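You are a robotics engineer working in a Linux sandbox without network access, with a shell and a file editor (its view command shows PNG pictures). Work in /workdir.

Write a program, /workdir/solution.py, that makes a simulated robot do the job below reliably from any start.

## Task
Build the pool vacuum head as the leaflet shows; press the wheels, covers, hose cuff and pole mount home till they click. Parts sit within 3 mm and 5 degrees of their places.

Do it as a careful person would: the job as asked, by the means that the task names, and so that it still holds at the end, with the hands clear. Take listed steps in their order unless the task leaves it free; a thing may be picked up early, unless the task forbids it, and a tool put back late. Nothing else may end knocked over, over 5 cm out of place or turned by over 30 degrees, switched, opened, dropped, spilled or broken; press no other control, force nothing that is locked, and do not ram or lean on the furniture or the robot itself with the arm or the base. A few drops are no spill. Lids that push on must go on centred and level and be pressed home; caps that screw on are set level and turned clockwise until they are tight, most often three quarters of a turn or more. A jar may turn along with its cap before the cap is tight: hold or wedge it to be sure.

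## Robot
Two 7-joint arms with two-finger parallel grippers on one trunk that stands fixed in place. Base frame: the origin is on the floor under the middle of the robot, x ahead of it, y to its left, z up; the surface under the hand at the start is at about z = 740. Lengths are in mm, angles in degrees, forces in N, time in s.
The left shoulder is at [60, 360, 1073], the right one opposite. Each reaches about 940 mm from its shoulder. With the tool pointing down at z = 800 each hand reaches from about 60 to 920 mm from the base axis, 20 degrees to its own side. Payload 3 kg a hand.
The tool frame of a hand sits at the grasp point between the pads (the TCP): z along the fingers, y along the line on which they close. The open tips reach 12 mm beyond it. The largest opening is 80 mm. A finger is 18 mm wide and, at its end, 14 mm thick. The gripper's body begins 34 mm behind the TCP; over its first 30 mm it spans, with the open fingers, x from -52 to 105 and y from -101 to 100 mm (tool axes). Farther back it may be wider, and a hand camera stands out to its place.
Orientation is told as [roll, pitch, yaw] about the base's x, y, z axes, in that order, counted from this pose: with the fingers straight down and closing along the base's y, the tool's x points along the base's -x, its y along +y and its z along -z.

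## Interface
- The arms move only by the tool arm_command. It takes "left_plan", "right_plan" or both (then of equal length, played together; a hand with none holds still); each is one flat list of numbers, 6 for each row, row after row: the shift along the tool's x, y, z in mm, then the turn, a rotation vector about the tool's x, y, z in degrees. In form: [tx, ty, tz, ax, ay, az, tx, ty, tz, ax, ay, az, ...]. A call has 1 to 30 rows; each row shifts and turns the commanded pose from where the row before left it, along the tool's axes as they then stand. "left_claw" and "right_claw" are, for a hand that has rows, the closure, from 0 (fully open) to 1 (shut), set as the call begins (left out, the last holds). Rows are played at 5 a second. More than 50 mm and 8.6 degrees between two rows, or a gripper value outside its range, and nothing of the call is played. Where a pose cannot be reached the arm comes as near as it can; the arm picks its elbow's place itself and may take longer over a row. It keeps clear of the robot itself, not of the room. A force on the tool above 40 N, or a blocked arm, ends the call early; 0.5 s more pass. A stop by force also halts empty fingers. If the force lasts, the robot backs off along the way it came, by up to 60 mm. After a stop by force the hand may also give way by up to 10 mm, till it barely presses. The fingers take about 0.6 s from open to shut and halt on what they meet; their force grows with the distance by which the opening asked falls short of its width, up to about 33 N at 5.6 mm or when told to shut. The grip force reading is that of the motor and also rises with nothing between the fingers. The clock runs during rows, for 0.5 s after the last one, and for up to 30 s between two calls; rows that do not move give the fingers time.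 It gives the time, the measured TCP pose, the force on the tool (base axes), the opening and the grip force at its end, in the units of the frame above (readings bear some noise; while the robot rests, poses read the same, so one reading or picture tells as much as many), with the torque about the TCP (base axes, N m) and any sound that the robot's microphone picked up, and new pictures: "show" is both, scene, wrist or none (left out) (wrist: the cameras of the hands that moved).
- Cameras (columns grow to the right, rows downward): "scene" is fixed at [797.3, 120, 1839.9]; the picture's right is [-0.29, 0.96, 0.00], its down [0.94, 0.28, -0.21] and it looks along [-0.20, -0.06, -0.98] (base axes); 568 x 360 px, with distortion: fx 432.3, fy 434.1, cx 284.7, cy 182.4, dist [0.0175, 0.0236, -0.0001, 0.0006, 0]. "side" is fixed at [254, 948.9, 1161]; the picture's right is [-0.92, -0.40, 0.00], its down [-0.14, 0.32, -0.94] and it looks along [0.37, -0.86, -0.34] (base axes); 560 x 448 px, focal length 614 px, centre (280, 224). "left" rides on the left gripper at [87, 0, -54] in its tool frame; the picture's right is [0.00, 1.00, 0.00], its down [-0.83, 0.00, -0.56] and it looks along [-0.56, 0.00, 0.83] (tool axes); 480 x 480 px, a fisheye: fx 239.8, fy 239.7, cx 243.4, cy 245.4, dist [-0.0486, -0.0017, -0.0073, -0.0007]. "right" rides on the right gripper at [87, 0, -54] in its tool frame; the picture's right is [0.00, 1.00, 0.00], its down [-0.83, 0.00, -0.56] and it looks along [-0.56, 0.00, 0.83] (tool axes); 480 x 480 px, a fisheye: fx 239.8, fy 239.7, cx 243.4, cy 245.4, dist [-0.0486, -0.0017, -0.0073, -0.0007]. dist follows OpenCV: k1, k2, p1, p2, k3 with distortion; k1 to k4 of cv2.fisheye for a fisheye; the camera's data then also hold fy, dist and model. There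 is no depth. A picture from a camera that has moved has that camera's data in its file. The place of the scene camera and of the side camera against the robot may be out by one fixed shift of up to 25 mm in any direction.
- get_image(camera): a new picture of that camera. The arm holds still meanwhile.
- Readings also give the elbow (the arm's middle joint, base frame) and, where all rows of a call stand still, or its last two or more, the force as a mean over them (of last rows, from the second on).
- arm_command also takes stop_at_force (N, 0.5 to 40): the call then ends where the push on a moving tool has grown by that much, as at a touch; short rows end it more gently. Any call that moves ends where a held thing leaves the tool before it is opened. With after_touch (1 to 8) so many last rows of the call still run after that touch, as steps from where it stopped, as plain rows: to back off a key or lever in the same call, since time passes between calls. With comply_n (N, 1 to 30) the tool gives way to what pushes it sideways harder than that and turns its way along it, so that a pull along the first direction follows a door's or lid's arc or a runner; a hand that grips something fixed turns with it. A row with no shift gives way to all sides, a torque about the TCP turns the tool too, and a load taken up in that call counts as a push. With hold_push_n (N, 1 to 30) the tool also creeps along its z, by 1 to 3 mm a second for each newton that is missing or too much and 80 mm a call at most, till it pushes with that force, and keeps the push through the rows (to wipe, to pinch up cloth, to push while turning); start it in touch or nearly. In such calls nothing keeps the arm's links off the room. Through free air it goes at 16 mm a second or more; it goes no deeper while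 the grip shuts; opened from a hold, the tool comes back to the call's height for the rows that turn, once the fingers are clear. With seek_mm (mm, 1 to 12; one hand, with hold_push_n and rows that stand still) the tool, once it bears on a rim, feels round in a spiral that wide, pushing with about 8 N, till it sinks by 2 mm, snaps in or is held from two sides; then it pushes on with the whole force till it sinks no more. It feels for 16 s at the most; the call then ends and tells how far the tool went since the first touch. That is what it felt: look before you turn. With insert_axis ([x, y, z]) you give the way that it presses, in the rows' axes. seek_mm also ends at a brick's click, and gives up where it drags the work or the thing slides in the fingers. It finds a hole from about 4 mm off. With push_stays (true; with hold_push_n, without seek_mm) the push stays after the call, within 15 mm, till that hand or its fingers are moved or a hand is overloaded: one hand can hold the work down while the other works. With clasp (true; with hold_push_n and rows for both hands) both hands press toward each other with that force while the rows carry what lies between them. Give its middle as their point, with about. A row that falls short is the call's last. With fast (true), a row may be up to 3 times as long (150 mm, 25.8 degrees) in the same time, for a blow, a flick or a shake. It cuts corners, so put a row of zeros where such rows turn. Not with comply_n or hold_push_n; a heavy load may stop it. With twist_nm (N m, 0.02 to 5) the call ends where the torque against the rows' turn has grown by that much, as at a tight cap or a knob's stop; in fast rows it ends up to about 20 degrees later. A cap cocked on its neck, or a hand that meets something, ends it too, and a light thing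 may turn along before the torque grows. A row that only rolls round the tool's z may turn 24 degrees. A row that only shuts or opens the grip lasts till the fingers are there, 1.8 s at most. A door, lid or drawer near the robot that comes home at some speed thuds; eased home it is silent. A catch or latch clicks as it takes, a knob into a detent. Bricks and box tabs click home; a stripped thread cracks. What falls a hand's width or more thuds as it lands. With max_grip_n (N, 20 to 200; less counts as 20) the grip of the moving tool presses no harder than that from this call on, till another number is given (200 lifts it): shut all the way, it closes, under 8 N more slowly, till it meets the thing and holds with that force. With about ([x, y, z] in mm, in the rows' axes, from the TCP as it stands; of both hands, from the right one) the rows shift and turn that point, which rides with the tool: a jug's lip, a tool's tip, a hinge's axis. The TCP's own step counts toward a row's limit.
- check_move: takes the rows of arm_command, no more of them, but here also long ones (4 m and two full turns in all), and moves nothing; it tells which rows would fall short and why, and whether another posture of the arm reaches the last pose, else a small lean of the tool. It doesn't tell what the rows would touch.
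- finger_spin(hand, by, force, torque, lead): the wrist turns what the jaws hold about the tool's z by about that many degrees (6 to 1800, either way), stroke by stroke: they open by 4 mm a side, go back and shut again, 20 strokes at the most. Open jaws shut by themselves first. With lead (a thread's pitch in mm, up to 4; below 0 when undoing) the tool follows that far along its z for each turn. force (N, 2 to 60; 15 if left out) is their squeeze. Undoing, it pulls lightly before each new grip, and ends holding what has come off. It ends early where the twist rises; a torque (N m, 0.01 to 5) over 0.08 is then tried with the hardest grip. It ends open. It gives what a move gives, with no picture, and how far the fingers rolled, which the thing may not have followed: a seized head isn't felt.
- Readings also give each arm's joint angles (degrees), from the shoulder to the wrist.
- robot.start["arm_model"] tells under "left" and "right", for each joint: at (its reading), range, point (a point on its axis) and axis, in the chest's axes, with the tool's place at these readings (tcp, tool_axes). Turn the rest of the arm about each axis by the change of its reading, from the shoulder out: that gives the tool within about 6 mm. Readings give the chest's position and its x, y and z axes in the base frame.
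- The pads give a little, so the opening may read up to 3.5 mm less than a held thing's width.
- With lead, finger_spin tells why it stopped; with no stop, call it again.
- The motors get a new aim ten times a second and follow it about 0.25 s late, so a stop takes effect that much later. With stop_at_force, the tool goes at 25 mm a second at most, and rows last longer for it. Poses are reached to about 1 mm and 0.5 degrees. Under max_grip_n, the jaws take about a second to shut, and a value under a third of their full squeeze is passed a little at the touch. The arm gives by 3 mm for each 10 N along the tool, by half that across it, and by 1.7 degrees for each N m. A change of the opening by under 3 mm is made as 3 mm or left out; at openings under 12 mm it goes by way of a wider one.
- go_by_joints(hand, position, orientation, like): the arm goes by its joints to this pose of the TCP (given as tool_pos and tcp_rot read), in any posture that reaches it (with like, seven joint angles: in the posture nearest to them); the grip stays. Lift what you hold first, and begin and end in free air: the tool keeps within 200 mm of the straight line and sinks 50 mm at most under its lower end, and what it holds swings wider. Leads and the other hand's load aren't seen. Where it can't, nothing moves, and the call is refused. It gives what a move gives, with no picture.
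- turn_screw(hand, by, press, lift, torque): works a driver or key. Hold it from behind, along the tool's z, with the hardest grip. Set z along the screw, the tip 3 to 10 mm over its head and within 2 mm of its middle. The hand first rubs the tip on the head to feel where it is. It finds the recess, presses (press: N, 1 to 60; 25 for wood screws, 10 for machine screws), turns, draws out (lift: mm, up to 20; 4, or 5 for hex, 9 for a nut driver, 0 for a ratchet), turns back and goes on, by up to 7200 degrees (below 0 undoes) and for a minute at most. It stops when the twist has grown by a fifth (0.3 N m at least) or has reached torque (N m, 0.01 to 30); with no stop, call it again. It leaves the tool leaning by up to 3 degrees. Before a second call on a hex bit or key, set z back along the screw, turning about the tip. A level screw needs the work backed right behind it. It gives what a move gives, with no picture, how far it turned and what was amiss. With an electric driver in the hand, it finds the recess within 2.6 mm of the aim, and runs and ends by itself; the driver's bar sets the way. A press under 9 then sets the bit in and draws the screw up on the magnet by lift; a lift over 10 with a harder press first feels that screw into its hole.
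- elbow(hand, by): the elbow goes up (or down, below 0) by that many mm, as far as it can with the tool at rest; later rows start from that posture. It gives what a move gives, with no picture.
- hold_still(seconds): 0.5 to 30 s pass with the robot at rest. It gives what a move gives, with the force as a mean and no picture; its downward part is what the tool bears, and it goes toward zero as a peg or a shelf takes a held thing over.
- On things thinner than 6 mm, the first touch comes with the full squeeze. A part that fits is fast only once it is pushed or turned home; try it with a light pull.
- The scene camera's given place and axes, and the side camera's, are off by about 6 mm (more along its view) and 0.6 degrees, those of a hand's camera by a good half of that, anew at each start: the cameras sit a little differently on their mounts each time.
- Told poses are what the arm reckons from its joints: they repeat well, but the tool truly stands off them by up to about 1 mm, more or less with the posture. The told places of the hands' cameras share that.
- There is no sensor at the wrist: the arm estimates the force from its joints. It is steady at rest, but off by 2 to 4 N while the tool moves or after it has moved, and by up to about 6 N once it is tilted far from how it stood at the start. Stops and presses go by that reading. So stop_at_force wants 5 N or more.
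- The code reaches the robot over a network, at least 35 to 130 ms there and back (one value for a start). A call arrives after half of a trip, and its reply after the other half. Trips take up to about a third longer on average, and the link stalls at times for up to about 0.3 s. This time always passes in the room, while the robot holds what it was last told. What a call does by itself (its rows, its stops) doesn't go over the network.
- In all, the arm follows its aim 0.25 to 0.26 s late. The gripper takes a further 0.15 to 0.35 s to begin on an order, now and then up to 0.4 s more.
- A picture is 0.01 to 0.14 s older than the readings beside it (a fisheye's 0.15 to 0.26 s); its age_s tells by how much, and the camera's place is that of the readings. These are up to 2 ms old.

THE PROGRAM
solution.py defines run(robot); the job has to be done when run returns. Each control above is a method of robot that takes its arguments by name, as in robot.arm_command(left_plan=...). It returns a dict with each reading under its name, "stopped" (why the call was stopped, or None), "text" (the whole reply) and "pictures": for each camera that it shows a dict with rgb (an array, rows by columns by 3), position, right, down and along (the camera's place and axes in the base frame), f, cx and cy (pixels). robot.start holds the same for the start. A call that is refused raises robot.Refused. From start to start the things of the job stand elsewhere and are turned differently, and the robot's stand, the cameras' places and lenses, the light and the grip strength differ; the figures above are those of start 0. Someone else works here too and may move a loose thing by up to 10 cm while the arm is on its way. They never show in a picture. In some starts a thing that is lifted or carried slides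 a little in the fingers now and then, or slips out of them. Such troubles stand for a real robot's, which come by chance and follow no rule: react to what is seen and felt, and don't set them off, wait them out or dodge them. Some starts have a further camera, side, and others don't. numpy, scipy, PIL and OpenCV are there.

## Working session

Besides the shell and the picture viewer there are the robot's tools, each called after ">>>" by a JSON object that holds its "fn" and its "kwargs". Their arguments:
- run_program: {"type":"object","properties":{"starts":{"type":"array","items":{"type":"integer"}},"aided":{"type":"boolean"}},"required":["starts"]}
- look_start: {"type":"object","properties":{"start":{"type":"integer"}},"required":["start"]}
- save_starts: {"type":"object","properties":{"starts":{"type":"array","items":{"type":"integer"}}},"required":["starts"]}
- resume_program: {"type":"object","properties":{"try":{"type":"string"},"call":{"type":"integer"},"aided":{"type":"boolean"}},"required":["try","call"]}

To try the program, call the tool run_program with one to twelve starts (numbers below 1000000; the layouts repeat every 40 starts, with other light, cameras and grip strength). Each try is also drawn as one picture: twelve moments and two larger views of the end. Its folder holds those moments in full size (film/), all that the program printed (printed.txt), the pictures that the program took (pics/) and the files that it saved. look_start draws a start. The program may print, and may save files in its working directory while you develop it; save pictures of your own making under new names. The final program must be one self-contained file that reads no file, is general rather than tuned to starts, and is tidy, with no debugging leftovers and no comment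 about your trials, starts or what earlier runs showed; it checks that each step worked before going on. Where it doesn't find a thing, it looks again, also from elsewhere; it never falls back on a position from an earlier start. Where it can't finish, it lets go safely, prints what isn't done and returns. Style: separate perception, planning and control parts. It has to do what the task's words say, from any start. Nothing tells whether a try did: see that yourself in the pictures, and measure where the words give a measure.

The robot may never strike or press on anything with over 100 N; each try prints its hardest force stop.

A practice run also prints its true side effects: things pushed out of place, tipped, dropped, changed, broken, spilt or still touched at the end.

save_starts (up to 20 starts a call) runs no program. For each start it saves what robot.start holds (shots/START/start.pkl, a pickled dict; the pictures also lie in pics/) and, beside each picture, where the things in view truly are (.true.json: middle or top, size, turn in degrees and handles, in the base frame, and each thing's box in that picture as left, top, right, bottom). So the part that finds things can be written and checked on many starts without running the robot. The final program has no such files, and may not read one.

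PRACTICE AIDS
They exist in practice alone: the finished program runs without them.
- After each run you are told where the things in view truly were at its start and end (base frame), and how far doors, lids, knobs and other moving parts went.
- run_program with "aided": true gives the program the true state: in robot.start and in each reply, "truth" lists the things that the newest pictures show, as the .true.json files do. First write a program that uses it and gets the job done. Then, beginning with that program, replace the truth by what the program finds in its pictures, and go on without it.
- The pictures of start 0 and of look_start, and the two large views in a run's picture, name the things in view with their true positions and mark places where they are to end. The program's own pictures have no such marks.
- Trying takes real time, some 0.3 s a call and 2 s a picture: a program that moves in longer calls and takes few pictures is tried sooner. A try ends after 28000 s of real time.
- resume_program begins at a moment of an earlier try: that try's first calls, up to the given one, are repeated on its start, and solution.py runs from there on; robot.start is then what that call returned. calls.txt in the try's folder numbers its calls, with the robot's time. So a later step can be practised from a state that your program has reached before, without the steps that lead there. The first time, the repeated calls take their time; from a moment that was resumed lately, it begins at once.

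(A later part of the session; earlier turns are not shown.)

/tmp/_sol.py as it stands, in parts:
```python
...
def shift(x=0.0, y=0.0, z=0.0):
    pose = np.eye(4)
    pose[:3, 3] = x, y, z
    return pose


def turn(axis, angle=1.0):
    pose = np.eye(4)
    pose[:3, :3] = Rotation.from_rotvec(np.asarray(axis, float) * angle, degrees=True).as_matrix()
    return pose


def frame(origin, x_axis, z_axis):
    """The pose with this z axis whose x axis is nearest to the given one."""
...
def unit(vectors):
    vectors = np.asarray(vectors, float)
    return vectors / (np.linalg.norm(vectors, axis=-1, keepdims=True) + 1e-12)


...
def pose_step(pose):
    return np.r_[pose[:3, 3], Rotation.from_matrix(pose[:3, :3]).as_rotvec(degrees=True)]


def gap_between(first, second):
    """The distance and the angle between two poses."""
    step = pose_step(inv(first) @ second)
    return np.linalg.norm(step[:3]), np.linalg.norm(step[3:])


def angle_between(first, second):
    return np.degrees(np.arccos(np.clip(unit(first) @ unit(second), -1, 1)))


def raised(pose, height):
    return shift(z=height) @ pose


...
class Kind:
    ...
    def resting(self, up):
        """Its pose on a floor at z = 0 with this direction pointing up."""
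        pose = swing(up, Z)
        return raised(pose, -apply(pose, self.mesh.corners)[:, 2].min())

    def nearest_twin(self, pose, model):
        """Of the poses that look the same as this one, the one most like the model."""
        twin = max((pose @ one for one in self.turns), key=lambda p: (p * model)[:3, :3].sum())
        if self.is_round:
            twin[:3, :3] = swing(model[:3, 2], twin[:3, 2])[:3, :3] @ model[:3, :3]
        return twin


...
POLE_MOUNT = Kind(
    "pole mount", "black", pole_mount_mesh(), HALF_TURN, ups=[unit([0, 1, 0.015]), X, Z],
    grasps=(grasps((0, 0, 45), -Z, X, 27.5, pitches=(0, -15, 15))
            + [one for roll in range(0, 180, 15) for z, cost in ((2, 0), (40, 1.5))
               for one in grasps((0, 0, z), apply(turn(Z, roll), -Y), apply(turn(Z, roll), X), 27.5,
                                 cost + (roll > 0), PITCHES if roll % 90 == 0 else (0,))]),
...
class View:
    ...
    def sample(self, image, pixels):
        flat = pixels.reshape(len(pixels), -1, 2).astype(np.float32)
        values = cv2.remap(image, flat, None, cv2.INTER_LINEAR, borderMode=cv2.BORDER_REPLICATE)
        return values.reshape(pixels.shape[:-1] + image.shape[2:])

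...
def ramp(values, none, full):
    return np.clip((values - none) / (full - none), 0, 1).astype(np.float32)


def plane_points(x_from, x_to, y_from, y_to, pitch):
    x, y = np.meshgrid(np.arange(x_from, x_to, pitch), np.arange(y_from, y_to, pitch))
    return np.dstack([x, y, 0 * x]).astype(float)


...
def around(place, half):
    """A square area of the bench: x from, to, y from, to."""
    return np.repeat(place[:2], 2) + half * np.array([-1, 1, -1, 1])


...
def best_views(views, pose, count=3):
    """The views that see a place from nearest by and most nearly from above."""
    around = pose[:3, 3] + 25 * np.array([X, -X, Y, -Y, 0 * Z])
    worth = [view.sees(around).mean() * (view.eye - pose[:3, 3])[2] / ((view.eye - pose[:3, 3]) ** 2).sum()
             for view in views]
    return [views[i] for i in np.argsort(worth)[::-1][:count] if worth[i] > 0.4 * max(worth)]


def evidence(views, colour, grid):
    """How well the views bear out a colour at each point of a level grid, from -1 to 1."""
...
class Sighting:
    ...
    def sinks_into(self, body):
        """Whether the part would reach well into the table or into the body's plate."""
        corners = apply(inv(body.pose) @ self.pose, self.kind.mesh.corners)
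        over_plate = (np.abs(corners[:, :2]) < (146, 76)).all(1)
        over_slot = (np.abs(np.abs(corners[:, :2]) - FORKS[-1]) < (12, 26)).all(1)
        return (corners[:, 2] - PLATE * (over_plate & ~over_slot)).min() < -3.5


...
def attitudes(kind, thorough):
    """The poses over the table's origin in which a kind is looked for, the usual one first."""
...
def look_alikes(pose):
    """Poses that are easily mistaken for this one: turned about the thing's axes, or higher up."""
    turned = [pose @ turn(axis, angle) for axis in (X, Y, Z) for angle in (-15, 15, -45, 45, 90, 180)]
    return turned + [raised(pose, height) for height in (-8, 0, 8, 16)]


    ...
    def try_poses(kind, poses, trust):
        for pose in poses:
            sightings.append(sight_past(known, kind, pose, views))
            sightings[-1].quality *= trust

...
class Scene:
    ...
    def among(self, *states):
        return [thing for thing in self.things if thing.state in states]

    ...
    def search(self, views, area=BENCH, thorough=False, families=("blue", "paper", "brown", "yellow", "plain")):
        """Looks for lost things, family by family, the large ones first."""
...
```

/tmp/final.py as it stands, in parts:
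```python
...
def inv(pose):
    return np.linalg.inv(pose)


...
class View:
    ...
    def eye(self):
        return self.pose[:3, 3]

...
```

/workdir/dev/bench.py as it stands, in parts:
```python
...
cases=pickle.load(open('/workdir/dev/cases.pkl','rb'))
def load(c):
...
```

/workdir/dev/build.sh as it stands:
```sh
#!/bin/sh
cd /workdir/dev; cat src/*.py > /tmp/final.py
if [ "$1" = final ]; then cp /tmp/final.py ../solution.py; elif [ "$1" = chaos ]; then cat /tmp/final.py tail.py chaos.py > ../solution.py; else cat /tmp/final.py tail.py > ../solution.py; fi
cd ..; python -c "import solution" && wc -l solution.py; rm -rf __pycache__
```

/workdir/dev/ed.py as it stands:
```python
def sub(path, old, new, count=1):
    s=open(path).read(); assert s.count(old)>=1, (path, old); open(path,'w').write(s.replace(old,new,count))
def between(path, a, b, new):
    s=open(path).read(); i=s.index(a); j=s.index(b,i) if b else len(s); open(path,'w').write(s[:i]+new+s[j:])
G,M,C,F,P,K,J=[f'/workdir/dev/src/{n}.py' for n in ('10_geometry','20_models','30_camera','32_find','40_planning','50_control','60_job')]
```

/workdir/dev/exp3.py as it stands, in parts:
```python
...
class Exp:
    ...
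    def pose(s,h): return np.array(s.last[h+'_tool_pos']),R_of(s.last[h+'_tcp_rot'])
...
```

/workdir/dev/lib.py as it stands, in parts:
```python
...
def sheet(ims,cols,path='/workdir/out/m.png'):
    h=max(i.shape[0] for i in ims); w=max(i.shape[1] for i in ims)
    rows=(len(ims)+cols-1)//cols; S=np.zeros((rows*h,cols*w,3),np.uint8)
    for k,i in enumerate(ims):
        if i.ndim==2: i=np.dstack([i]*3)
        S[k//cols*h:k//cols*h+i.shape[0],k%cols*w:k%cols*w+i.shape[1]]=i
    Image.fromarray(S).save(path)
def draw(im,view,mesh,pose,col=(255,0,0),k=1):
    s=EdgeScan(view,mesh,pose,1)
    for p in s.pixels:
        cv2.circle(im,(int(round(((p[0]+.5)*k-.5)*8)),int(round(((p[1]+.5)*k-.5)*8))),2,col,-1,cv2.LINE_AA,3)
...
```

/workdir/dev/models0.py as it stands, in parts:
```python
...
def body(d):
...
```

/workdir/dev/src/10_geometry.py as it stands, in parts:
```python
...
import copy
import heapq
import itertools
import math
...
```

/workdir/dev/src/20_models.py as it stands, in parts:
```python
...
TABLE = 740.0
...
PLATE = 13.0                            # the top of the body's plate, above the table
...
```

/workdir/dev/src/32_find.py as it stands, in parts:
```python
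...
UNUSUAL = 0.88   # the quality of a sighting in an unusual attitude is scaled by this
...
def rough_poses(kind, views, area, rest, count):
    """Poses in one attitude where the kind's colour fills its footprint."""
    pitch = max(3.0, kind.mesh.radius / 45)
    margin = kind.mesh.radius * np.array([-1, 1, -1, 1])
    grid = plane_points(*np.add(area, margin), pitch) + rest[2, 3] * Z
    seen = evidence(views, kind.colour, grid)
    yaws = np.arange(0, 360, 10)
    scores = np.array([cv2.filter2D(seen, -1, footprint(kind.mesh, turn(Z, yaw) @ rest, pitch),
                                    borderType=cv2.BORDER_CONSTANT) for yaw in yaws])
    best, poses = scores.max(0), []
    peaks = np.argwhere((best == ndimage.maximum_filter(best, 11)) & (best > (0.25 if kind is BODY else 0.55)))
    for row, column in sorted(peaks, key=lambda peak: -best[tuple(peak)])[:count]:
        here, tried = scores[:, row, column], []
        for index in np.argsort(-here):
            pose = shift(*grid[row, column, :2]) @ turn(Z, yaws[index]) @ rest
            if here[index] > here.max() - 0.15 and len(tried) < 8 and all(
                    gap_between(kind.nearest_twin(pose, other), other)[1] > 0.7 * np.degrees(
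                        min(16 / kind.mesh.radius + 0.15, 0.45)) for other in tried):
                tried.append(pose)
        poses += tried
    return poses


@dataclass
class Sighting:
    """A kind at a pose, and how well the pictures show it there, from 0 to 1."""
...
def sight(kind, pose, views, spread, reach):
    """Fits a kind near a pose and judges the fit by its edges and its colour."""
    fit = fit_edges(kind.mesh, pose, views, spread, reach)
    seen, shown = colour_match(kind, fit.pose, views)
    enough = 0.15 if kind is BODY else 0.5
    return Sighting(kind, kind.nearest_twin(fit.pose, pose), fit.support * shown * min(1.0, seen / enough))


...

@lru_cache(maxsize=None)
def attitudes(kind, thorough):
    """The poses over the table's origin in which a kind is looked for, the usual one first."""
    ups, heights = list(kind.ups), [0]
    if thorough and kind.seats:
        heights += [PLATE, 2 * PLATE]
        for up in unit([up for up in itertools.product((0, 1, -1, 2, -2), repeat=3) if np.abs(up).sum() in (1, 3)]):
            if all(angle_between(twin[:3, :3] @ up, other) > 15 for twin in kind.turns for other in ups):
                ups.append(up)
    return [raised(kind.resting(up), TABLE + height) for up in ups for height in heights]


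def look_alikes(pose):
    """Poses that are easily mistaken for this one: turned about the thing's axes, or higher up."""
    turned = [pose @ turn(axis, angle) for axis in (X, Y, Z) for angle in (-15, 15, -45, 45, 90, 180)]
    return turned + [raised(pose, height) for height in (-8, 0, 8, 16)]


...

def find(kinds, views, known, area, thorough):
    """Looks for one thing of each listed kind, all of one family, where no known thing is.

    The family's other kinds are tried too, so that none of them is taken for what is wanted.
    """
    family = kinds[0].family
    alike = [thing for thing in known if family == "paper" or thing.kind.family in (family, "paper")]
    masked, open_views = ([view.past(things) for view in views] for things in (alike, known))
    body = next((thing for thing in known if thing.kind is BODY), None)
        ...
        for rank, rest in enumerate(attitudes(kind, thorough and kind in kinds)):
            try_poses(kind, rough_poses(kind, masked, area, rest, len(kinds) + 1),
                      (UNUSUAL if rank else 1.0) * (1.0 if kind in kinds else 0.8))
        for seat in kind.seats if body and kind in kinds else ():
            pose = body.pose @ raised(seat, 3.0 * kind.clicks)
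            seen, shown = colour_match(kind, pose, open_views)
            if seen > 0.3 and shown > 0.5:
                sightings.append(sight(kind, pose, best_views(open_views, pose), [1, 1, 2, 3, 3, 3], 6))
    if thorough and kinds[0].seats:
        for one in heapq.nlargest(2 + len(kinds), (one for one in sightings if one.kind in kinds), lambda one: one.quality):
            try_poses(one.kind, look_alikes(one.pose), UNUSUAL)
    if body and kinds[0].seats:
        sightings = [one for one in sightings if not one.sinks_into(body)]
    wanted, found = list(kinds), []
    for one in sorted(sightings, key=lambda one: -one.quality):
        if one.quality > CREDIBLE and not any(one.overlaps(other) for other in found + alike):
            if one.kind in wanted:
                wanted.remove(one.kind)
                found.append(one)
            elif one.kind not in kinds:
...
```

View /workdir/out/m.png

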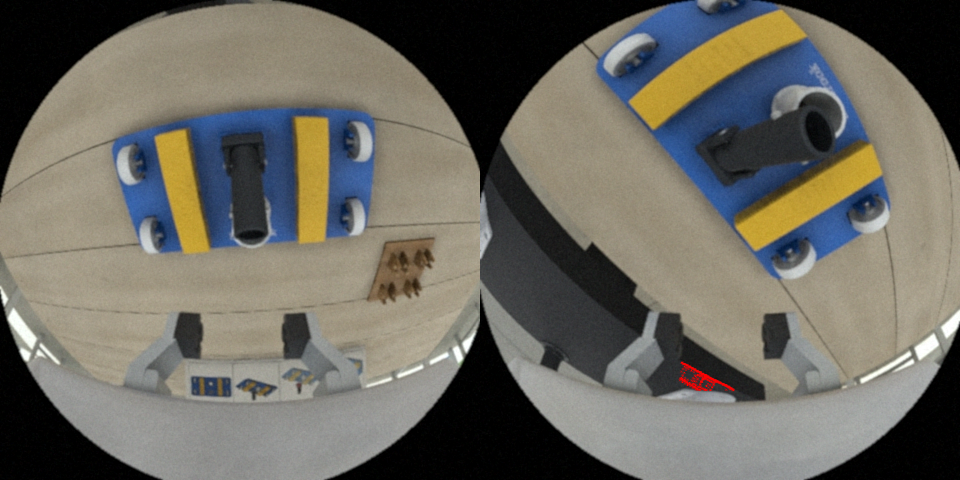

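```bash
cd /workdir/runs; python - <<'E'
import glob,re,collections,numpy as np
q=collections.defaultdict(list)
for f in glob.glob('01[3456]_start*/trace.txt'):
    for l in open(f):
        if 'PICK' in l: break
        if ' find ' in l:
            for k,v in re.findall(r"'([a-z ]+) -?\d+ .*? q([\d.]+)",l): q[k].append(float(v))
for k,v in q.items(): print(k,len(v),np.sort(v)[:6],np.median(v))
q=collections.defaultdict(list)
for f in glob.glob('01[56]_start*/trace.txt'):
    for l in open(f):
        m=re.search(r'follow ([a-z ]+) \d True q([\d.]+)',l)
        if m: q[m.group(1)].append(float(m.group(2)))
for k,v in q.items(): print('follow',k,len(v),np.sort(v)[:8],np.median(v))
E
```

```text
body 26 [0.38 0.39 0.41 0.44 0.46 0.46] 0.585
leaflet 26 [0.37 0.42 0.44 0.46 0.47 0.48] 0.56
wheel holder 26 [0.48 0.51 0.52 0.54 0.56 0.57] 0.61
cover 52 [0.55 0.56 0.56 0.58 0.59 0.61] 0.735
weight 104 [0.57 0.57 0.64 0.64 0.64 0.65] 0.78
pole mount 26 [0.57 0.58 0.58 0.6  0.6  0.62] 0.68
wheel 104 [0.38 0.42 0.43 0.44 0.48 0.49] 0.65
hose cuff 26 [0.47 0.52 0.53 0.53 0.53 0.53] 0.63
follow body 355 [0.42 0.49 0.49 0.5  0.54 0.54 0.55 0.55] 0.79
follow wheel 96 [0.41 0.5  0.53 0.58 0.62 0.62 0.62 0.64] 0.73
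follow weight 116 [0.51 0.61 0.61 0.61 0.61 0.62 0.62 0.62] 0.72
follow cover 48 [0.67 0.77 0.83 0.86 0.87 0.88 0.9  0.9 ] 0.96
follow hose cuff 24 [0.35 0.46 0.51 0.52 0.52 0.53 0.54 0.54] 0.615
follow pole mount 78 [0.31 0.33 0.34 0.35 0.35 0.35 0.38 0.51] 0.75
```

```bash
cd /workdir/dev; cat > t.py <<'E'
from ed import *
between(F,'@lru_cache(maxsize=None)\ndef attitudes(','def look_alikes','''def attitudes(kind, thorough):
    """The resting poses over the table's origin in which a kind is looked for, the usual one first."""
    heights = (0, PLATE, 2 * PLATE) if thorough and kind.seats else (0,)
    return [raised(kind.resting(up), TABLE + height) for up in kind.ups for height in heights]


''')
sub(F,'''@dataclass
class Sighting:''','''def tumbled_poses(kind, views, place, count=8):
    """Poses near a place, in any attitude, whose silhouettes fill most of the kind's colour and least else."""
    grid = plane_points(*around(place, 210), 1.5) + TABLE * Z
    votes = [evidence([view], kind.colour, grid) for view in views]
    points, normals = (values[:150] for values in kind.mesh.surface)

    def scores(spins, places):
        total, spots, faces = 0, points @ spins.mT + places[:, None], normals @ spins.mT
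        for view, vote in zip(views, votes):
            sight = spots - view.eye
            stretch = (TABLE - view.eye[2]) / sight[..., 2]
            ends = view.eye[:2] + sight[..., :2] * stretch[..., None]
            area = np.maximum(-(faces * sight).sum(2), 0) * stretch ** 3 / np.linalg.norm(view.eye - place)
            total = total + (area * view.sample(vote, (ends - grid[0, 0, :2]) / 1.5)).sum(1)
        return total

    random, kept = np.random.default_rng(0), 30
    spins = Rotation.random(4000, random).as_matrix()
    places = place + random.normal(0, 4 + kind.mesh.radius / 6, (4000, 3))
    places[:, 2] = TABLE + random.uniform(0, 35, 4000) - (spins[:, 2] @ points.T).min(1)
    best = np.argsort(-scores(spins, places))[:kept]
    for scale in (1.0, 0.7, 0.5, 0.3, 0.2):
        steps = random.normal(0, scale, (kept * 40, 6)) * np.tile(np.linspace(0, 1, 40), kept)[:, None]
        spins = Rotation.from_rotvec(0.3 * steps[:, 3:]).as_matrix() @ spins[best].repeat(40, 0)
        places = places[best].repeat(40, 0) + 6 * steps[:, :3]
        score = scores(spins, places)
        best = 40 * np.arange(kept) + score.reshape(kept, 40).argmax(1)
    return [frame(places[i], spins[i, :, 0], spins[i, :, 2]) for i in best[np.argsort(-score[best])][:count]]


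@dataclass
class Sighting:''')
between(F,'''    if thorough and kinds[0].seats:''','''    if body and kinds[0].seats:''','''        if thorough and kind.seats and kind in kinds:
            for one in leading(sightings, kind, 1 + kinds.count(kind)):
                try_poses(kind, tumbled_poses(kind, best_views(masked, one.pose), one.pose[:3, 3]), UNUSUAL)
            for one in leading(sightings, kind, 1 + kinds.count(kind)):
                try_poses(kind, look_alikes(one.pose), UNUSUAL)
''')
sub(F,'''def find(kinds''','''def leading(sightings, kind, count):
    """The best sightings of a kind that lie apart."""
    chosen = []
    for one in sorted(sightings, key=lambda one: -one.quality):
        if one.kind is kind and all(gap_between(one.pose, other.pose)[0] > 40 for other in chosen):
            chosen.append(one)
    return [one for one in chosen[:count] if one.quality > 0.1]


def find(kinds''')
sub(G,"import heapq\n","")
sub(F,'''    return Sighting(kind, kind.nearest_twin(fit.pose, pose), fit.support * shown * min(1.0, seen / enough))''',
'''    steepness = max((unit(view.eye - fit.pose[:3, 3])[2] for view in views), default=0)
    quality = fit.support * shown * min(1.0, seen / enough) * float(ramp(steepness, 0.3, 0.55))
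    return Sighting(kind, kind.nearest_twin(fit.pose, pose), quality)''')
E
python t.py; python -c "import numpy,scipy,cv2; print(numpy.__version__,scipy.__version__,cv2.__version__)"
export OMP_NUM_THREADS=1 OPENBLAS_NUM_THREADS=1; time python bench.py
```

```text
2.3.5 1.16.1 4.12.0
wheel 19 ok 16 q ok [0.6  0.67 0.69] time 7
weight 24 ok 21 q ok [0.54 0.64 0.67] time 4
cover 12 ok 11 q ok [0.72 0.76 0.77] time 4
hose cuff 4 ok 4 q ok [0.54 0.61 0.7 ] time 7
pole mount 4 ok 3 q ok [0.53 0.64 0.75] time 6
   6 cover err 4 q0.74 tilt 77 true tilt 77 z 766.0
   12 weight err 4 q0.52 tilt 90 true tilt 89 z 769.0
   21 wheel none true tilt 70 z 755.0
   29 wheel none true tilt 107 z 755.0
   31 wheel err 14 q0.33 tilt 58 true tilt 107 z 755.0
   32 weight err 4 q0.69 tilt 83 true tilt 20 z 764.0
   40 weight err 5 q0.54 tilt 108 true tilt 90 z 762.0
   57 pole mount err 272 q0.35 tilt 88 true tilt 37 z 801.0
real	2m47.616s
user	5m23.768s
sys	0m2.838s
```

```bash
cd /workdir/dev; cat > t.py <<'E'
from bench import *
import lib
ims=[]
old=lib.sight_past
def sp(known,kind,pose,views):
    r=old(known,kind,pose,views); allr.append(r); return r
lib.sight_past=sp
oldt=lib.tumbled_poses
def tp(kind,views,place):
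    r=oldt(kind,views,place); print('tumbled',np.round(place),len(views),[(tuple(np.round(P[:3,3]-tc).astype(int).tolist()),round(angle_between(P[:3,2],Z))) for P in r]); T.append(r); return r
lib.tumbled_poses=tp; T=[]
c=cases[57]; sc,vs=load(c); tc=np.array(c['truth']['centre']); allr=[]; r=one(57)
allr=[o for o in allr if o.kind is POLE_MOUNT]
allr.sort(key=lambda o:-o.quality)
for o in allr[:3]: print(o.kind.name,'%.2f'%o.quality,np.round(o.pose[:3,3]),np.round(angle_between(o.pose[:3,2],Z)),o.sinks_into(sc.body))
print([(round(o.quality,2),np.round(o.pose[:3,3]-tc),round(angle_between(o.pose[:3,2],Z))) for o in allr if np.linalg.norm(o.pose[:3,3]-tc)<30][:6])
for v in vs[:2]:
    im=v.rgb.copy()
    for o in leading(allr,POLE_MOUNT,4): draw(im,v,o.kind.mesh,o.pose)
    ims.append(im)
sheet(ims,2)
E
python t.py
```

```text
tumbled [211. 205. 759.] 1 [((-241, 70, 42), 138), ((-255, 70, 30), 146), ((-266, 75, 24), 132), ((-244, 64, 34), 152), ((-260, 71, 29), 31), ((-246, 75, 24), 137), ((-268, 72, 32), 149), ((-253, 72, 32), 26)]
tumbled [264. 182. 788.] 1 [((-191, 54, 45), 162), ((-206, 69, 43), 148), ((-192, 52, 45), 25), ((-195, 50, 36), 160), ((-186, 58, 44), 18), ((-207, 60, 36), 142), ((-225, 68, 31), 139), ((-211, 70, 38), 29)]
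pole mount 0.35 [211. 205. 759.] 88.0 False
pole mount 0.32 [262. 182. 786.] 95.0 False
pole mount 0.32 [211. 208. 759.] 95.0 False
[(np.float64(0.14), array([-18.,   4.,  -7.]), 13), (np.float64(0.12), array([-14.,   8.,  14.]), 7), (np.float64(0.12), array([-18.,   3.,  11.]), 11), (np.float64(0.12), array([-20.,   2.,   2.]), 6), (np.float64(0.12), array([-20.,   4.,  -6.]), 13), (np.float64(0.11), array([-18.,   5.,  19.]), 9)]
```

View /workdir/out/m.png

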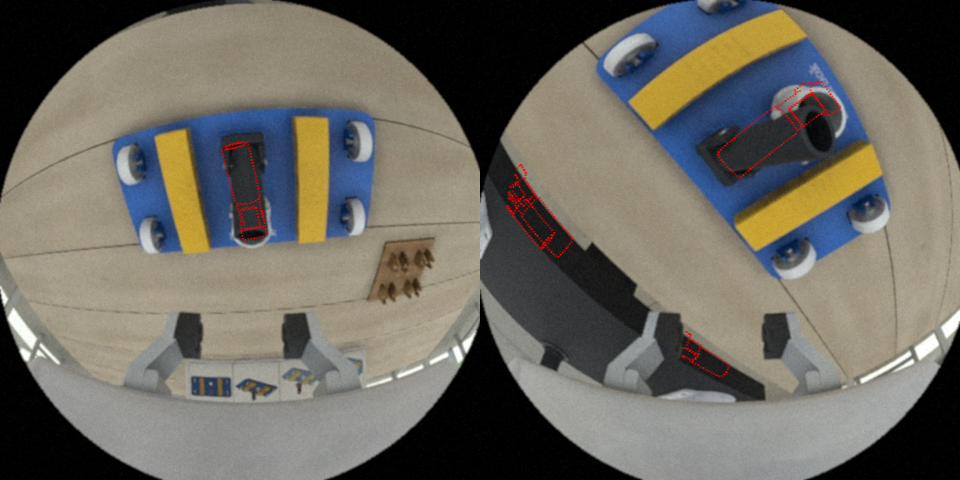

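```bash
cd /workdir/dev; python - <<'E'
from ed import *
sub(F,'''    yaws = np.arange(0, 360, 10)
''','''    if kind.seats:  # a patch that may be much wider than any part is something else
        disc = cv2.getStructuringElement(cv2.MORPH_ELLIPSE, (25, 25))
        seen[cv2.morphologyEx(np.uint8(seen > -0.2), cv2.MORPH_OPEN, disc) > 0] = 0
    yaws = np.arange(0, 360, 10)
''')
sub(F,"leading(sightings, kind, 1 + kinds.count(kind))","leading(sightings, kind, 2 + kinds.count(kind))")
sub(F,"if one.quality > 0.1]","if one.quality > 0.05]")
E
python t.py
```

```text
tumbled [481.  96. 760.] 2 [((8, 0, 13), 47), ((9, 0, 13), 44), ((3, 3, 12), 32), ((4, 0, 1), 125), ((7, 1, -3), 79), ((8, -1, -4), 94), ((8, -1, -6), 40), ((-3, -1, -10), 128)]
tumbled [433.  98. 809.] 2 [((4, -1, -4), 45), ((-9, 2, -15), 143), ((2, -2, 3), 38), ((0, 0, 3), 122), ((2, 3, 3), 34), ((-1, 0, 3), 30), ((4, -3, -15), 56), ((2, -2, -17), 100)]
pole mount 0.45 [459.  99. 801.] 37.0 True
pole mount 0.45 [459.  99. 801.] 37.0 True
pole mount 0.45 [459.  99. 801.] 37.0 True
[(np.float64(0.45), array([ 1.,  1., -0.]), 37), (np.float64(0.45), array([ 1.,  1., -0.]), 37), (np.float64(0.45), array([ 1.,  1., -0.]), 37), (np.float64(0.44), array([ 1.,  1., -0.]), 37), (np.float64(0.43), array([0., 1., 0.]), 37), (np.float64(0.43), array([0., 1., 0.]), 37)]
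```

```bash
cd /workdir/dev; cat >> t.py <<'E'
B=sc.body.pose; P=shift(*tc)@(B*[1,1,1,0]+np.diag([0,0,0,1]))@turn(X,37)
known=sc.among('loose','seated'); o=old(known,POLE_MOUNT,P,vs); Pt=o.pose; print(o.quality)
for o in allr[:16]: print('%.2f'%o.quality,np.round(pose_step(inv(Pt)@POLE_MOUNT.nearest_twin(o.pose,Pt)),1),o.sinks_into(sc.body))
print(r)
E
python t.py | tail -18
```

```text
0.5747725771712242
0.45 [-0.2 -0.4 -0.1 -0.1  0.3 64.1] True
0.45 [-0.1 -0.3 -0.2  0.   0.2 64.5] True
0.45 [-0.1 -0.3 -0.  -0.1  0.3 64.8] True
0.44 [-0.1 -0.3 -0.1 -0.1  0.1 62.9] True
0.43 [-0.   0.1 -0.1  0.3 -0.2 79.7] True
0.43 [-0.   0.1 -0.1  0.2 -0.1 47. ] True
0.43 [-0.1 -0.5  0.3 -0.7  0.6 66.9] True
0.42 [ 0.1  0.3 -0.1  0.3 -0.5 78.8] True
0.42 [  0.1   0.2   0.    0.2  -0.  -24.9] False
0.41 [-0.1 -0.4  0.6 -0.8  0.9 66.1] True
0.40 [-0.2 -0.8  0.4 -1.2  0.7 29.3] True
0.40 [-0.2 -0.6 -1.8 -1.4  1.7 64.7] True
0.39 [  0.3   0.6  -0.2   1.1   0.2 -66.5] True
0.39 [-0.2 -0.5 -1.5 -1.5  1.7 65.5] True
0.39 [ 0.2  1.2 -0.5  1.9 -0.5 14.4] False
0.38 [ 0.3  1.3 -0.5  2.  -0.7 13.6] False
(57, 'pole mount', np.float64(0.935116807159682), 37, np.float64(37.114896136903106), np.float64(0.41757889816781535), 14.739861352, 801.0)
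```

```bash
cd /workdir/dev; ./build.sh chaos
```

```text
2107 solution.py
```

>>> {"fn": "run_program", "kwargs": {"starts": [5,7,20,39], "aided": true}}

```text
start 5: the program ran to its end; ended at 3996 s after 1342 calls; force stops 0; side effects: vac wheel on the floor; picture: runs/017_start5/film.png
truly, at the start (base frame, mm): vacuum head body middle [604.0, 12.0, 755.0], turned -90.0 degrees; ballast weight middle [648.0, -203.0, 748.0], turned -112.0 degrees; ballast weight middle [466.0, 50.0, 748.0], turned -149.0 degrees; ballast weight middle [770.0, -179.0, 748.0], turned -85.0 degrees; ballast weight middle [675.0, -516.0, 748.0], turned 149.0 degrees; wheel middle [410.0, 193.0, 754.0], turned 62.0 degrees; wheel middle [734.0, 245.0, 754.0], turned 171.0 degrees; wheel middle [749.0, 88.0, 754.0], turned -97.0 degrees; wheel middle [448.0, 268.0, 754.0], turned 33.0 degrees; weight cover middle [409.0, -260.0, 750.0], turned 110.0 degrees; weight cover middle [774.0, -304.0, 750.0], turned -3.0 degrees; hose cuff middle [748.0, -73.0, 761.0], turned -126.0 degrees; pole mount middle [852.0, 342.0, 754.0], turned -54.0 degrees; wheel holder middle [590.0, 255.0, 758.0], turned -90.0 degrees; leaflet middle [931.0, -106.0, 873.0], turned -92.0 degrees
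truly, at the end (base frame, mm): vacuum head body middle [615.0, -14.0, 755.0], turned -81.0 degrees; ballast weight middle [593.0, -86.0, 761.0], turned 98.0 degrees; ballast weight middle [638.0, 58.0, 761.0], turned -82.0 degrees; ballast weight middle [572.0, 49.0, 761.0], turned 99.0 degrees; ballast weight middle [659.0, -75.0, 761.0], turned 99.0 degrees; wheel middle [410.0, 194.0, 754.0], turned -58.0 degrees; wheel middle [473.0, -2646.0, 22.0], turned -2.0 degrees; wheel middle [679.0, -128.0, 763.0], turned 99.0 degrees; wheel middle [643.0, 114.0, 763.0], turned -81.0 degrees; weight cover middle [400.0, -20.0, 750.0], turned 60.0 degrees; weight cover middle [774.0, -304.0, 750.0], turned -3.0 degrees; hose cuff middle [748.0, -73.0, 761.0], turned -126.0 degrees; pole mount middle [852.0, 342.0, 754.0], turned -54.0 degrees
GIVE UP wheel
GIVE UP wheel
GIVE UP weight
GIVE UP weight
GIVE UP weight
GIVE UP cover
Not fitted: 2 x cover, 1 x hose cuff, 1 x pole mount.

start 7: the program ran to its end; ended at 2527 s after 1058 calls; force stops 0; side effects: none; picture: runs/017_start7/film.png
truly, at the start (base frame, mm): vacuum head body middle [597.0, 14.0, 755.0], turned -87.0 degrees; ballast weight middle [381.0, -222.0, 748.0], turned -47.0 degrees; ballast weight middle [463.0, -14.0, 748.0], turned -155.0 degrees; ballast weight middle [753.0, 4.0, 748.0], turned 67.0 degrees; ballast weight middle [768.0, -138.0, 748.0], turned 66.0 degrees; wheel middle [747.0, 82.0, 754.0], turned -45.0 degrees; wheel middle [460.0, 369.0, 754.0], turned -163.0 degrees; wheel middle [742.0, 172.0, 754.0], turned -108.0 degrees; wheel middle [581.0, 443.0, 754.0], turned 117.0 degrees; weight cover middle [564.0, -240.0, 750.0], turned 66.0 degrees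; weight cover middle [528.0, -338.0, 750.0], turned 73.0 degrees; hose cuff middle [444.0, 184.0, 761.0], turned 166.0 degrees; pole mount middle [823.0, 319.0, 754.0], turned -34.0 degrees; wheel holder middle [590.0, 305.0, 758.0], turned -90.0 degrees
truly, at the end (base frame, mm): vacuum head body middle [595.0, 22.0, 755.0], turned -88.0 degrees; ballast weight middle [631.0, -44.0, 761.0], turned 92.0 degrees; ballast weight middle [627.0, 91.0, 761.0], turned 92.0 degrees; ballast weight middle [559.0, 90.0, 761.0], turned 92.0 degrees; ballast weight middle [564.0, -46.0, 761.0], turned -88.0 degrees; wheel middle [544.0, 143.0, 763.0], turned 92.0 degrees; wheel middle [645.0, -98.0, 763.0], turned 93.0 degrees; wheel middle [636.0, 146.0, 763.0], turned 92.0 degrees; wheel middle [553.0, -101.0, 763.0], turned -88.0 degrees; weight cover middle [400.0, -179.0, 750.0], turned -90.0 degrees; weight cover middle [379.0, 0.0, 750.0], turned -90.0 degrees; hose cuff middle [444.0, 184.0, 761.0], turned 166.0 degrees; pole mount middle [823.0, 319.0, 754.0], turned -34.0 degrees; wheel holder middle [590.0, 305.0, 758.0], turned -90.0 degrees
GIVE UP weight
GIVE UP weight
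GIVE UP cover
Not fitted: 2 x cover, 1 x hose cuff, 1 x pole mount.

start 20: the program ran to its end; ended at 3638 s after 1397 calls; force stops 0; side effects: none; picture: runs/017_start20/film.png
truly, at the start (base frame, mm): vacuum head body middle [642.0, 176.0, 755.0], turned -90.0 degrees; ballast weight middle [711.0, -151.0, 748.0], turned 39.0 degrees; ballast weight middle [505.0, 21.0, 748.0], turned -106.0 degrees; ballast weight middle [702.0, -44.0, 748.0], turned -102.0 degrees; ballast weight middle [530.0, 172.0, 748.0], turned -9.0 degrees; wheel middle [701.0, 547.0, 754.0], turned -34.0 degrees; wheel middle [638.0, 375.0, 768.0], turned -176.0 degrees; wheel middle [513.0, 524.0, 754.0], turned 163.0 degrees; wheel middle [428.0, 252.0, 754.0], turned 30.0 degrees; weight cover middle [737.0, -231.0, 750.0], turned -86.0 degrees; weight cover middle [771.0, -353.0, 750.0], turned -76.0 degrees; hose cuff middle [775.0, 217.0, 761.0], turned -179.0 degrees; pole mount middle [826.0, 435.0, 754.0], turned -47.0 degrees; wheel holder middle [637.0, 411.0, 758.0], turned -89.0 degrees
truly, at the end (base frame, mm): vacuum head body middle [648.0, 208.0, 755.0], turned -88.0 degrees; ballast weight middle [481.0, 80.0, 748.0], turned -150.0 degrees; ballast weight middle [684.0, 141.0, 761.0], turned -88.0 degrees; ballast weight middle [611.0, 274.0, 761.0], turned 92.0 degrees; ballast weight middle [616.0, 138.0, 761.0], turned -88.0 degrees; wheel middle [689.0, 332.0, 763.0], turned -88.0 degrees; wheel middle [607.0, 85.0, 763.0], turned 93.0 degrees; wheel middle [597.0, 328.0, 763.0], turned 93.0 degrees; wheel middle [699.0, 88.0, 763.0], turned 92.0 degrees; weight cover middle [690.0, 281.0, 769.0], turned -118.0 degrees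; weight cover middle [650.0, 140.0, 763.0], turned 92.0 degrees; hose cuff middle [783.0, 203.0, 760.0], turned -89.0 degrees; pole mount middle [826.0, 435.0, 754.0], turned -47.0 degrees; wheel holder middle [634.0, 411.0, 758.0], turned -90.0 degrees
GIVE UP weight
GIVE UP weight
GIVE UP weight
GIVE UP weight
Not fitted: 1 x cover, 1 x hose cuff, 1 x pole mount.

start 39: the program ran to its end; ended at 2256 s after 913 calls; force stops 0; side effects: vac wheel is still touched; vac cover is still touched; picture: runs/017_start39/film.png
truly, at the start (base frame, mm): vacuum head body middle [614.0, 3.0, 755.0], turned -89.0 degrees; ballast weight middle [635.0, -273.0, 748.0], turned 65.0 degrees; ballast weight middle [743.0, -150.0, 748.0], turned -163.0 degrees; ballast weight middle [694.0, -216.0, 748.0], turned 174.0 degrees; ballast weight middle [738.0, -32.0, 748.0], turned 24.0 degrees; wheel middle [487.0, 206.0, 754.0], turned 121.0 degrees; wheel middle [628.0, 254.0, 768.0], turned -59.0 degrees; wheel middle [451.0, 43.0, 754.0], turned -169.0 degrees; wheel middle [365.0, 235.0, 754.0], turned 15.0 degrees; weight cover middle [429.0, -110.0, 750.0], turned -173.0 degrees; weight cover middle [557.0, -437.0, 750.0], turned 49.0 degrees; hose cuff middle [789.0, 282.0, 761.0], turned 117.0 degrees; pole mount middle [572.0, 426.0, 754.0], turned 80.0 degrees; wheel holder middle [632.0, 239.0, 758.0], turned -85.0 degrees; leaflet middle [907.0, -150.0, 873.0], turned -87.0 degrees
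truly, at the end (base frame, mm): vacuum head body middle [611.0, 33.0, 755.0], turned -83.0 degrees; ballast weight middle [569.0, 96.0, 761.0], turned 97.0 degrees; ballast weight middle [586.0, -39.0, 761.0], turned 97.0 degrees; ballast weight middle [637.0, 104.0, 761.0], turned 97.0 degrees; ballast weight middle [653.0, -29.0, 761.0], turned 97.0 degrees; wheel middle [673.0, -82.0, 763.0], turned -83.0 degrees; wheel middle [608.0, 211.0, 759.0], turned -106.0 degrees; wheel middle [642.0, 160.0, 763.0], turned 97.0 degrees; wheel middle [180.0, 243.0, 748.0], turned -90.0 degrees; weight cover middle [320.0, 531.0, 1015.0], turned -60.0 degrees; weight cover middle [620.0, -34.0, 763.0], turned -83.0 degrees; hose cuff middle [789.0, 282.0, 761.0], turned 117.0 degrees; pole mount middle [572.0, 426.0, 754.0], turned 80.0 degrees
GIVE UP wheel
GIVE UP wheel
GIVE UP weight
GIVE UP weight
GIVE UP cover
Not fitted: 1 x hose cuff, 1 x pole mount.
```

```bash
cd /workdir/dev; cat > rep2.py <<'E'
import sys,glob,re
for d in sorted(glob.glob(f'/workdir/runs/{sys.argv[1]}_start*')):
    if len(sys.argv)>2 and d.split('start')[1] not in sys.argv[2:]: continue
    print('=====',d.split('/')[-1]); out=[]
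    for l in open(d+'/trace.txt'):
        m=re.match(r'\s*[\d.]+ #(\d+)\s+(.*)',l)
        if not m: continue
        n,t=m.groups(); s=None
        if 'CHAOS drop' in t: s='\n#%s DROP %s:'%(n,t.split('of ')[1])
        elif 'GIVE UP' in t: s='GIVEUP#'+n
        elif t.startswith('SETBACK'):
            s=t[8:]
            for a,b in (('no longer where','gone'),('held up','heldup'),('no free way','noway'),('slipped','SLIP'),('missed','missed'),('can be taken','notake'),('nowhere','nowhere'),("made out",'unseen'),('would not go','nogo'),('not in its seat','notseated'),('is not free','notfree'),("can't be brought",'nobring'),('is gone','GONE'),('lies in the way','inway'),('no room','noroom'),('has slid','slid'),("can't look",'nolook')):
                if a in s: s=b+('B' if 'body' in s else '')
        elif t.startswith('closed'): s='R' if 'ROUGH' in t else 'c'
        elif t.startswith('SETDOWN'): s='down'
        elif t.startswith('INSERT'): s='ins'
        elif 'snap' in t: s='!'
        elif t.startswith('sits True'): s='sits'
        elif 'Traceback' in t: s='CRASH'
        if s:
            if out and out[-1][0]==s: out[-1][1]+=1
            else: out.append([s,1])
    print(' '.join(s+('x%d'%c if c>1 else '') for s,c in out))
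E
python rep2.py 017
```

```text
===== 017_start20
c ins 
#50 DROP wheel: cx2 ins 
#78 DROP wheel: cx2 ins ! cx2 ins 
#144 DROP wheel: cx2 ins ! cx2 ins 
#207 DROP wheel: cx2 ins ! R down cx2 ins ! c ins 
#314 DROP weight: cx2 nowayx3 down SLIP c ins SLIP c ins SLIP heldup gone GIVEUP#403 notfree R down c ins sits c ins sits cx2 ins 
#497 DROP weight: R down c ins sitsx4 cx3 ins nogo down c ins sitsx5 c ins 
#704 DROP cover: sitsx4 missed sitsx4 gone sitsx4 cx2 ins ! sitsx2 c down sitsx2 c ins 
#819 DROP cover: nowhere notake gone nowhere notake missed notfreex2 notake nowhere notake nowhere notake R down gone GIVEUP#1057 c down c down c down c down c down c down c down c down GIVEUP#1205 notfree missed cx3 ins 
#1269 DROP cover: sits c down c down c down c down c down GIVEUP#1396
===== 017_start39
c ins 
#50 DROP wheel: cx2 ins ! cx2 ins 
#122 DROP wheel: cx2 ins ! cx2 ins 
#202 DROP wheel: notfree gone nowayx11 GIVEUP#273 nowayx16 GIVEUP#273 c ins 
#284 DROP weight: R down gone c ins 
#330 DROP weight: cx4 ins sits c ins sits cx2 ins 
#440 DROP weight: cx4 ins sits cx2 ins 
#541 DROP weight: c nowayx3 down cx2 ins sitsx5 c ins ! sitsx2 c ins 
#645 DROP cover: sitsx2 cx3 ins 
#693 DROP cover: sitsx2 R SLIP goneB nowhereB noway nowhereBx4 GONEB GIVEUP#912 GONEBx16 GIVEUP#912 GONEBx16 GIVEUP#912
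===== 017_start5
c SLIP cx2 ins 
#83 DROP wheel: cx2 ins ! nowhere cx2 ins 
#211 DROP wheel: nowhere c ins ! nowhere notake nowhere notake GONE notake GONE notake GONE notake GONE notake GONE notake GONE notake GONE notake GONE notake GONE notake GONE notake GONE notake GONE notake GONE notake GONE notake GIVEUP#393 GONE notake GONE notake GONE notake GONE notake GONE notake GONE notake GONE notake GONE notake GONE notake GONE notake GONE notake GONE notake GONE notake GONE notake GONE notake GONE notake GIVEUP#393 c ins 
#405 DROP weight: cx4 ins sits gone c ins 
#495 DROP weight: c SLIP c ins 
#523 DROP weight: R down c ins sits c SLIP cx2 ins sits cx2 ins sitsx5 c ins 
#695 DROP cover: sitsx3 missed gone notakex3 gone notakex6 gone notake GIVEUP#781 sitsx2 R down sitsx4 c SLIP sitsx4 cx2 ins nogo down sitsx4 c ins 
#910 DROP cover: sitsx2 notfreex2 notake missed gone nowhere notake notfree GIVEUP#993 notakex8 gone notake missed notakex4 notfree GIVEUP#1070 sitsx3 c ins nogo down sitsx4 c ins nogo down sitsx4 c ins nogo down sitsx4 c ins nogo down sitsx4 c ins nogo down sitsx4 c GIVEUP#1334 down
===== 017_start7
cx2 ins 
#65 DROP wheel: cx2 ins 
#97 DROP wheel: cx2 ins ! cx2 ins 
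#163 DROP wheel: cx2 ins ! cx2 ins 
#229 DROP wheel: c ins ! cx2 ins ! c ins 
#305 DROP weight: c ins sits c ins 
#340 DROP weight: cx4 ins sits c ins sits c ins sitsx5 c ins 
#471 DROP cover: sitsx4 R down sitsx4 c ins 
#517 DROP cover: sitsx4 c ins 
#539 DROP cover: sitsx3 notakex8 GIVEUP#575 sitsx4 R down sitsx4 c ins nogo down sitsx4 c ins nogo down sitsx4 c ins 
#721 DROP cover: sitsx3 gone notfree missed gonex3 GIVEUP#780 sitsx3 c ins nogo down sitsx4 c ins nogo down sitsx4 c ins nogo down sitsx4 c ins nogo down sitsx4 c ins nogo down sitsx4 c GIVEUP#1051 down
```

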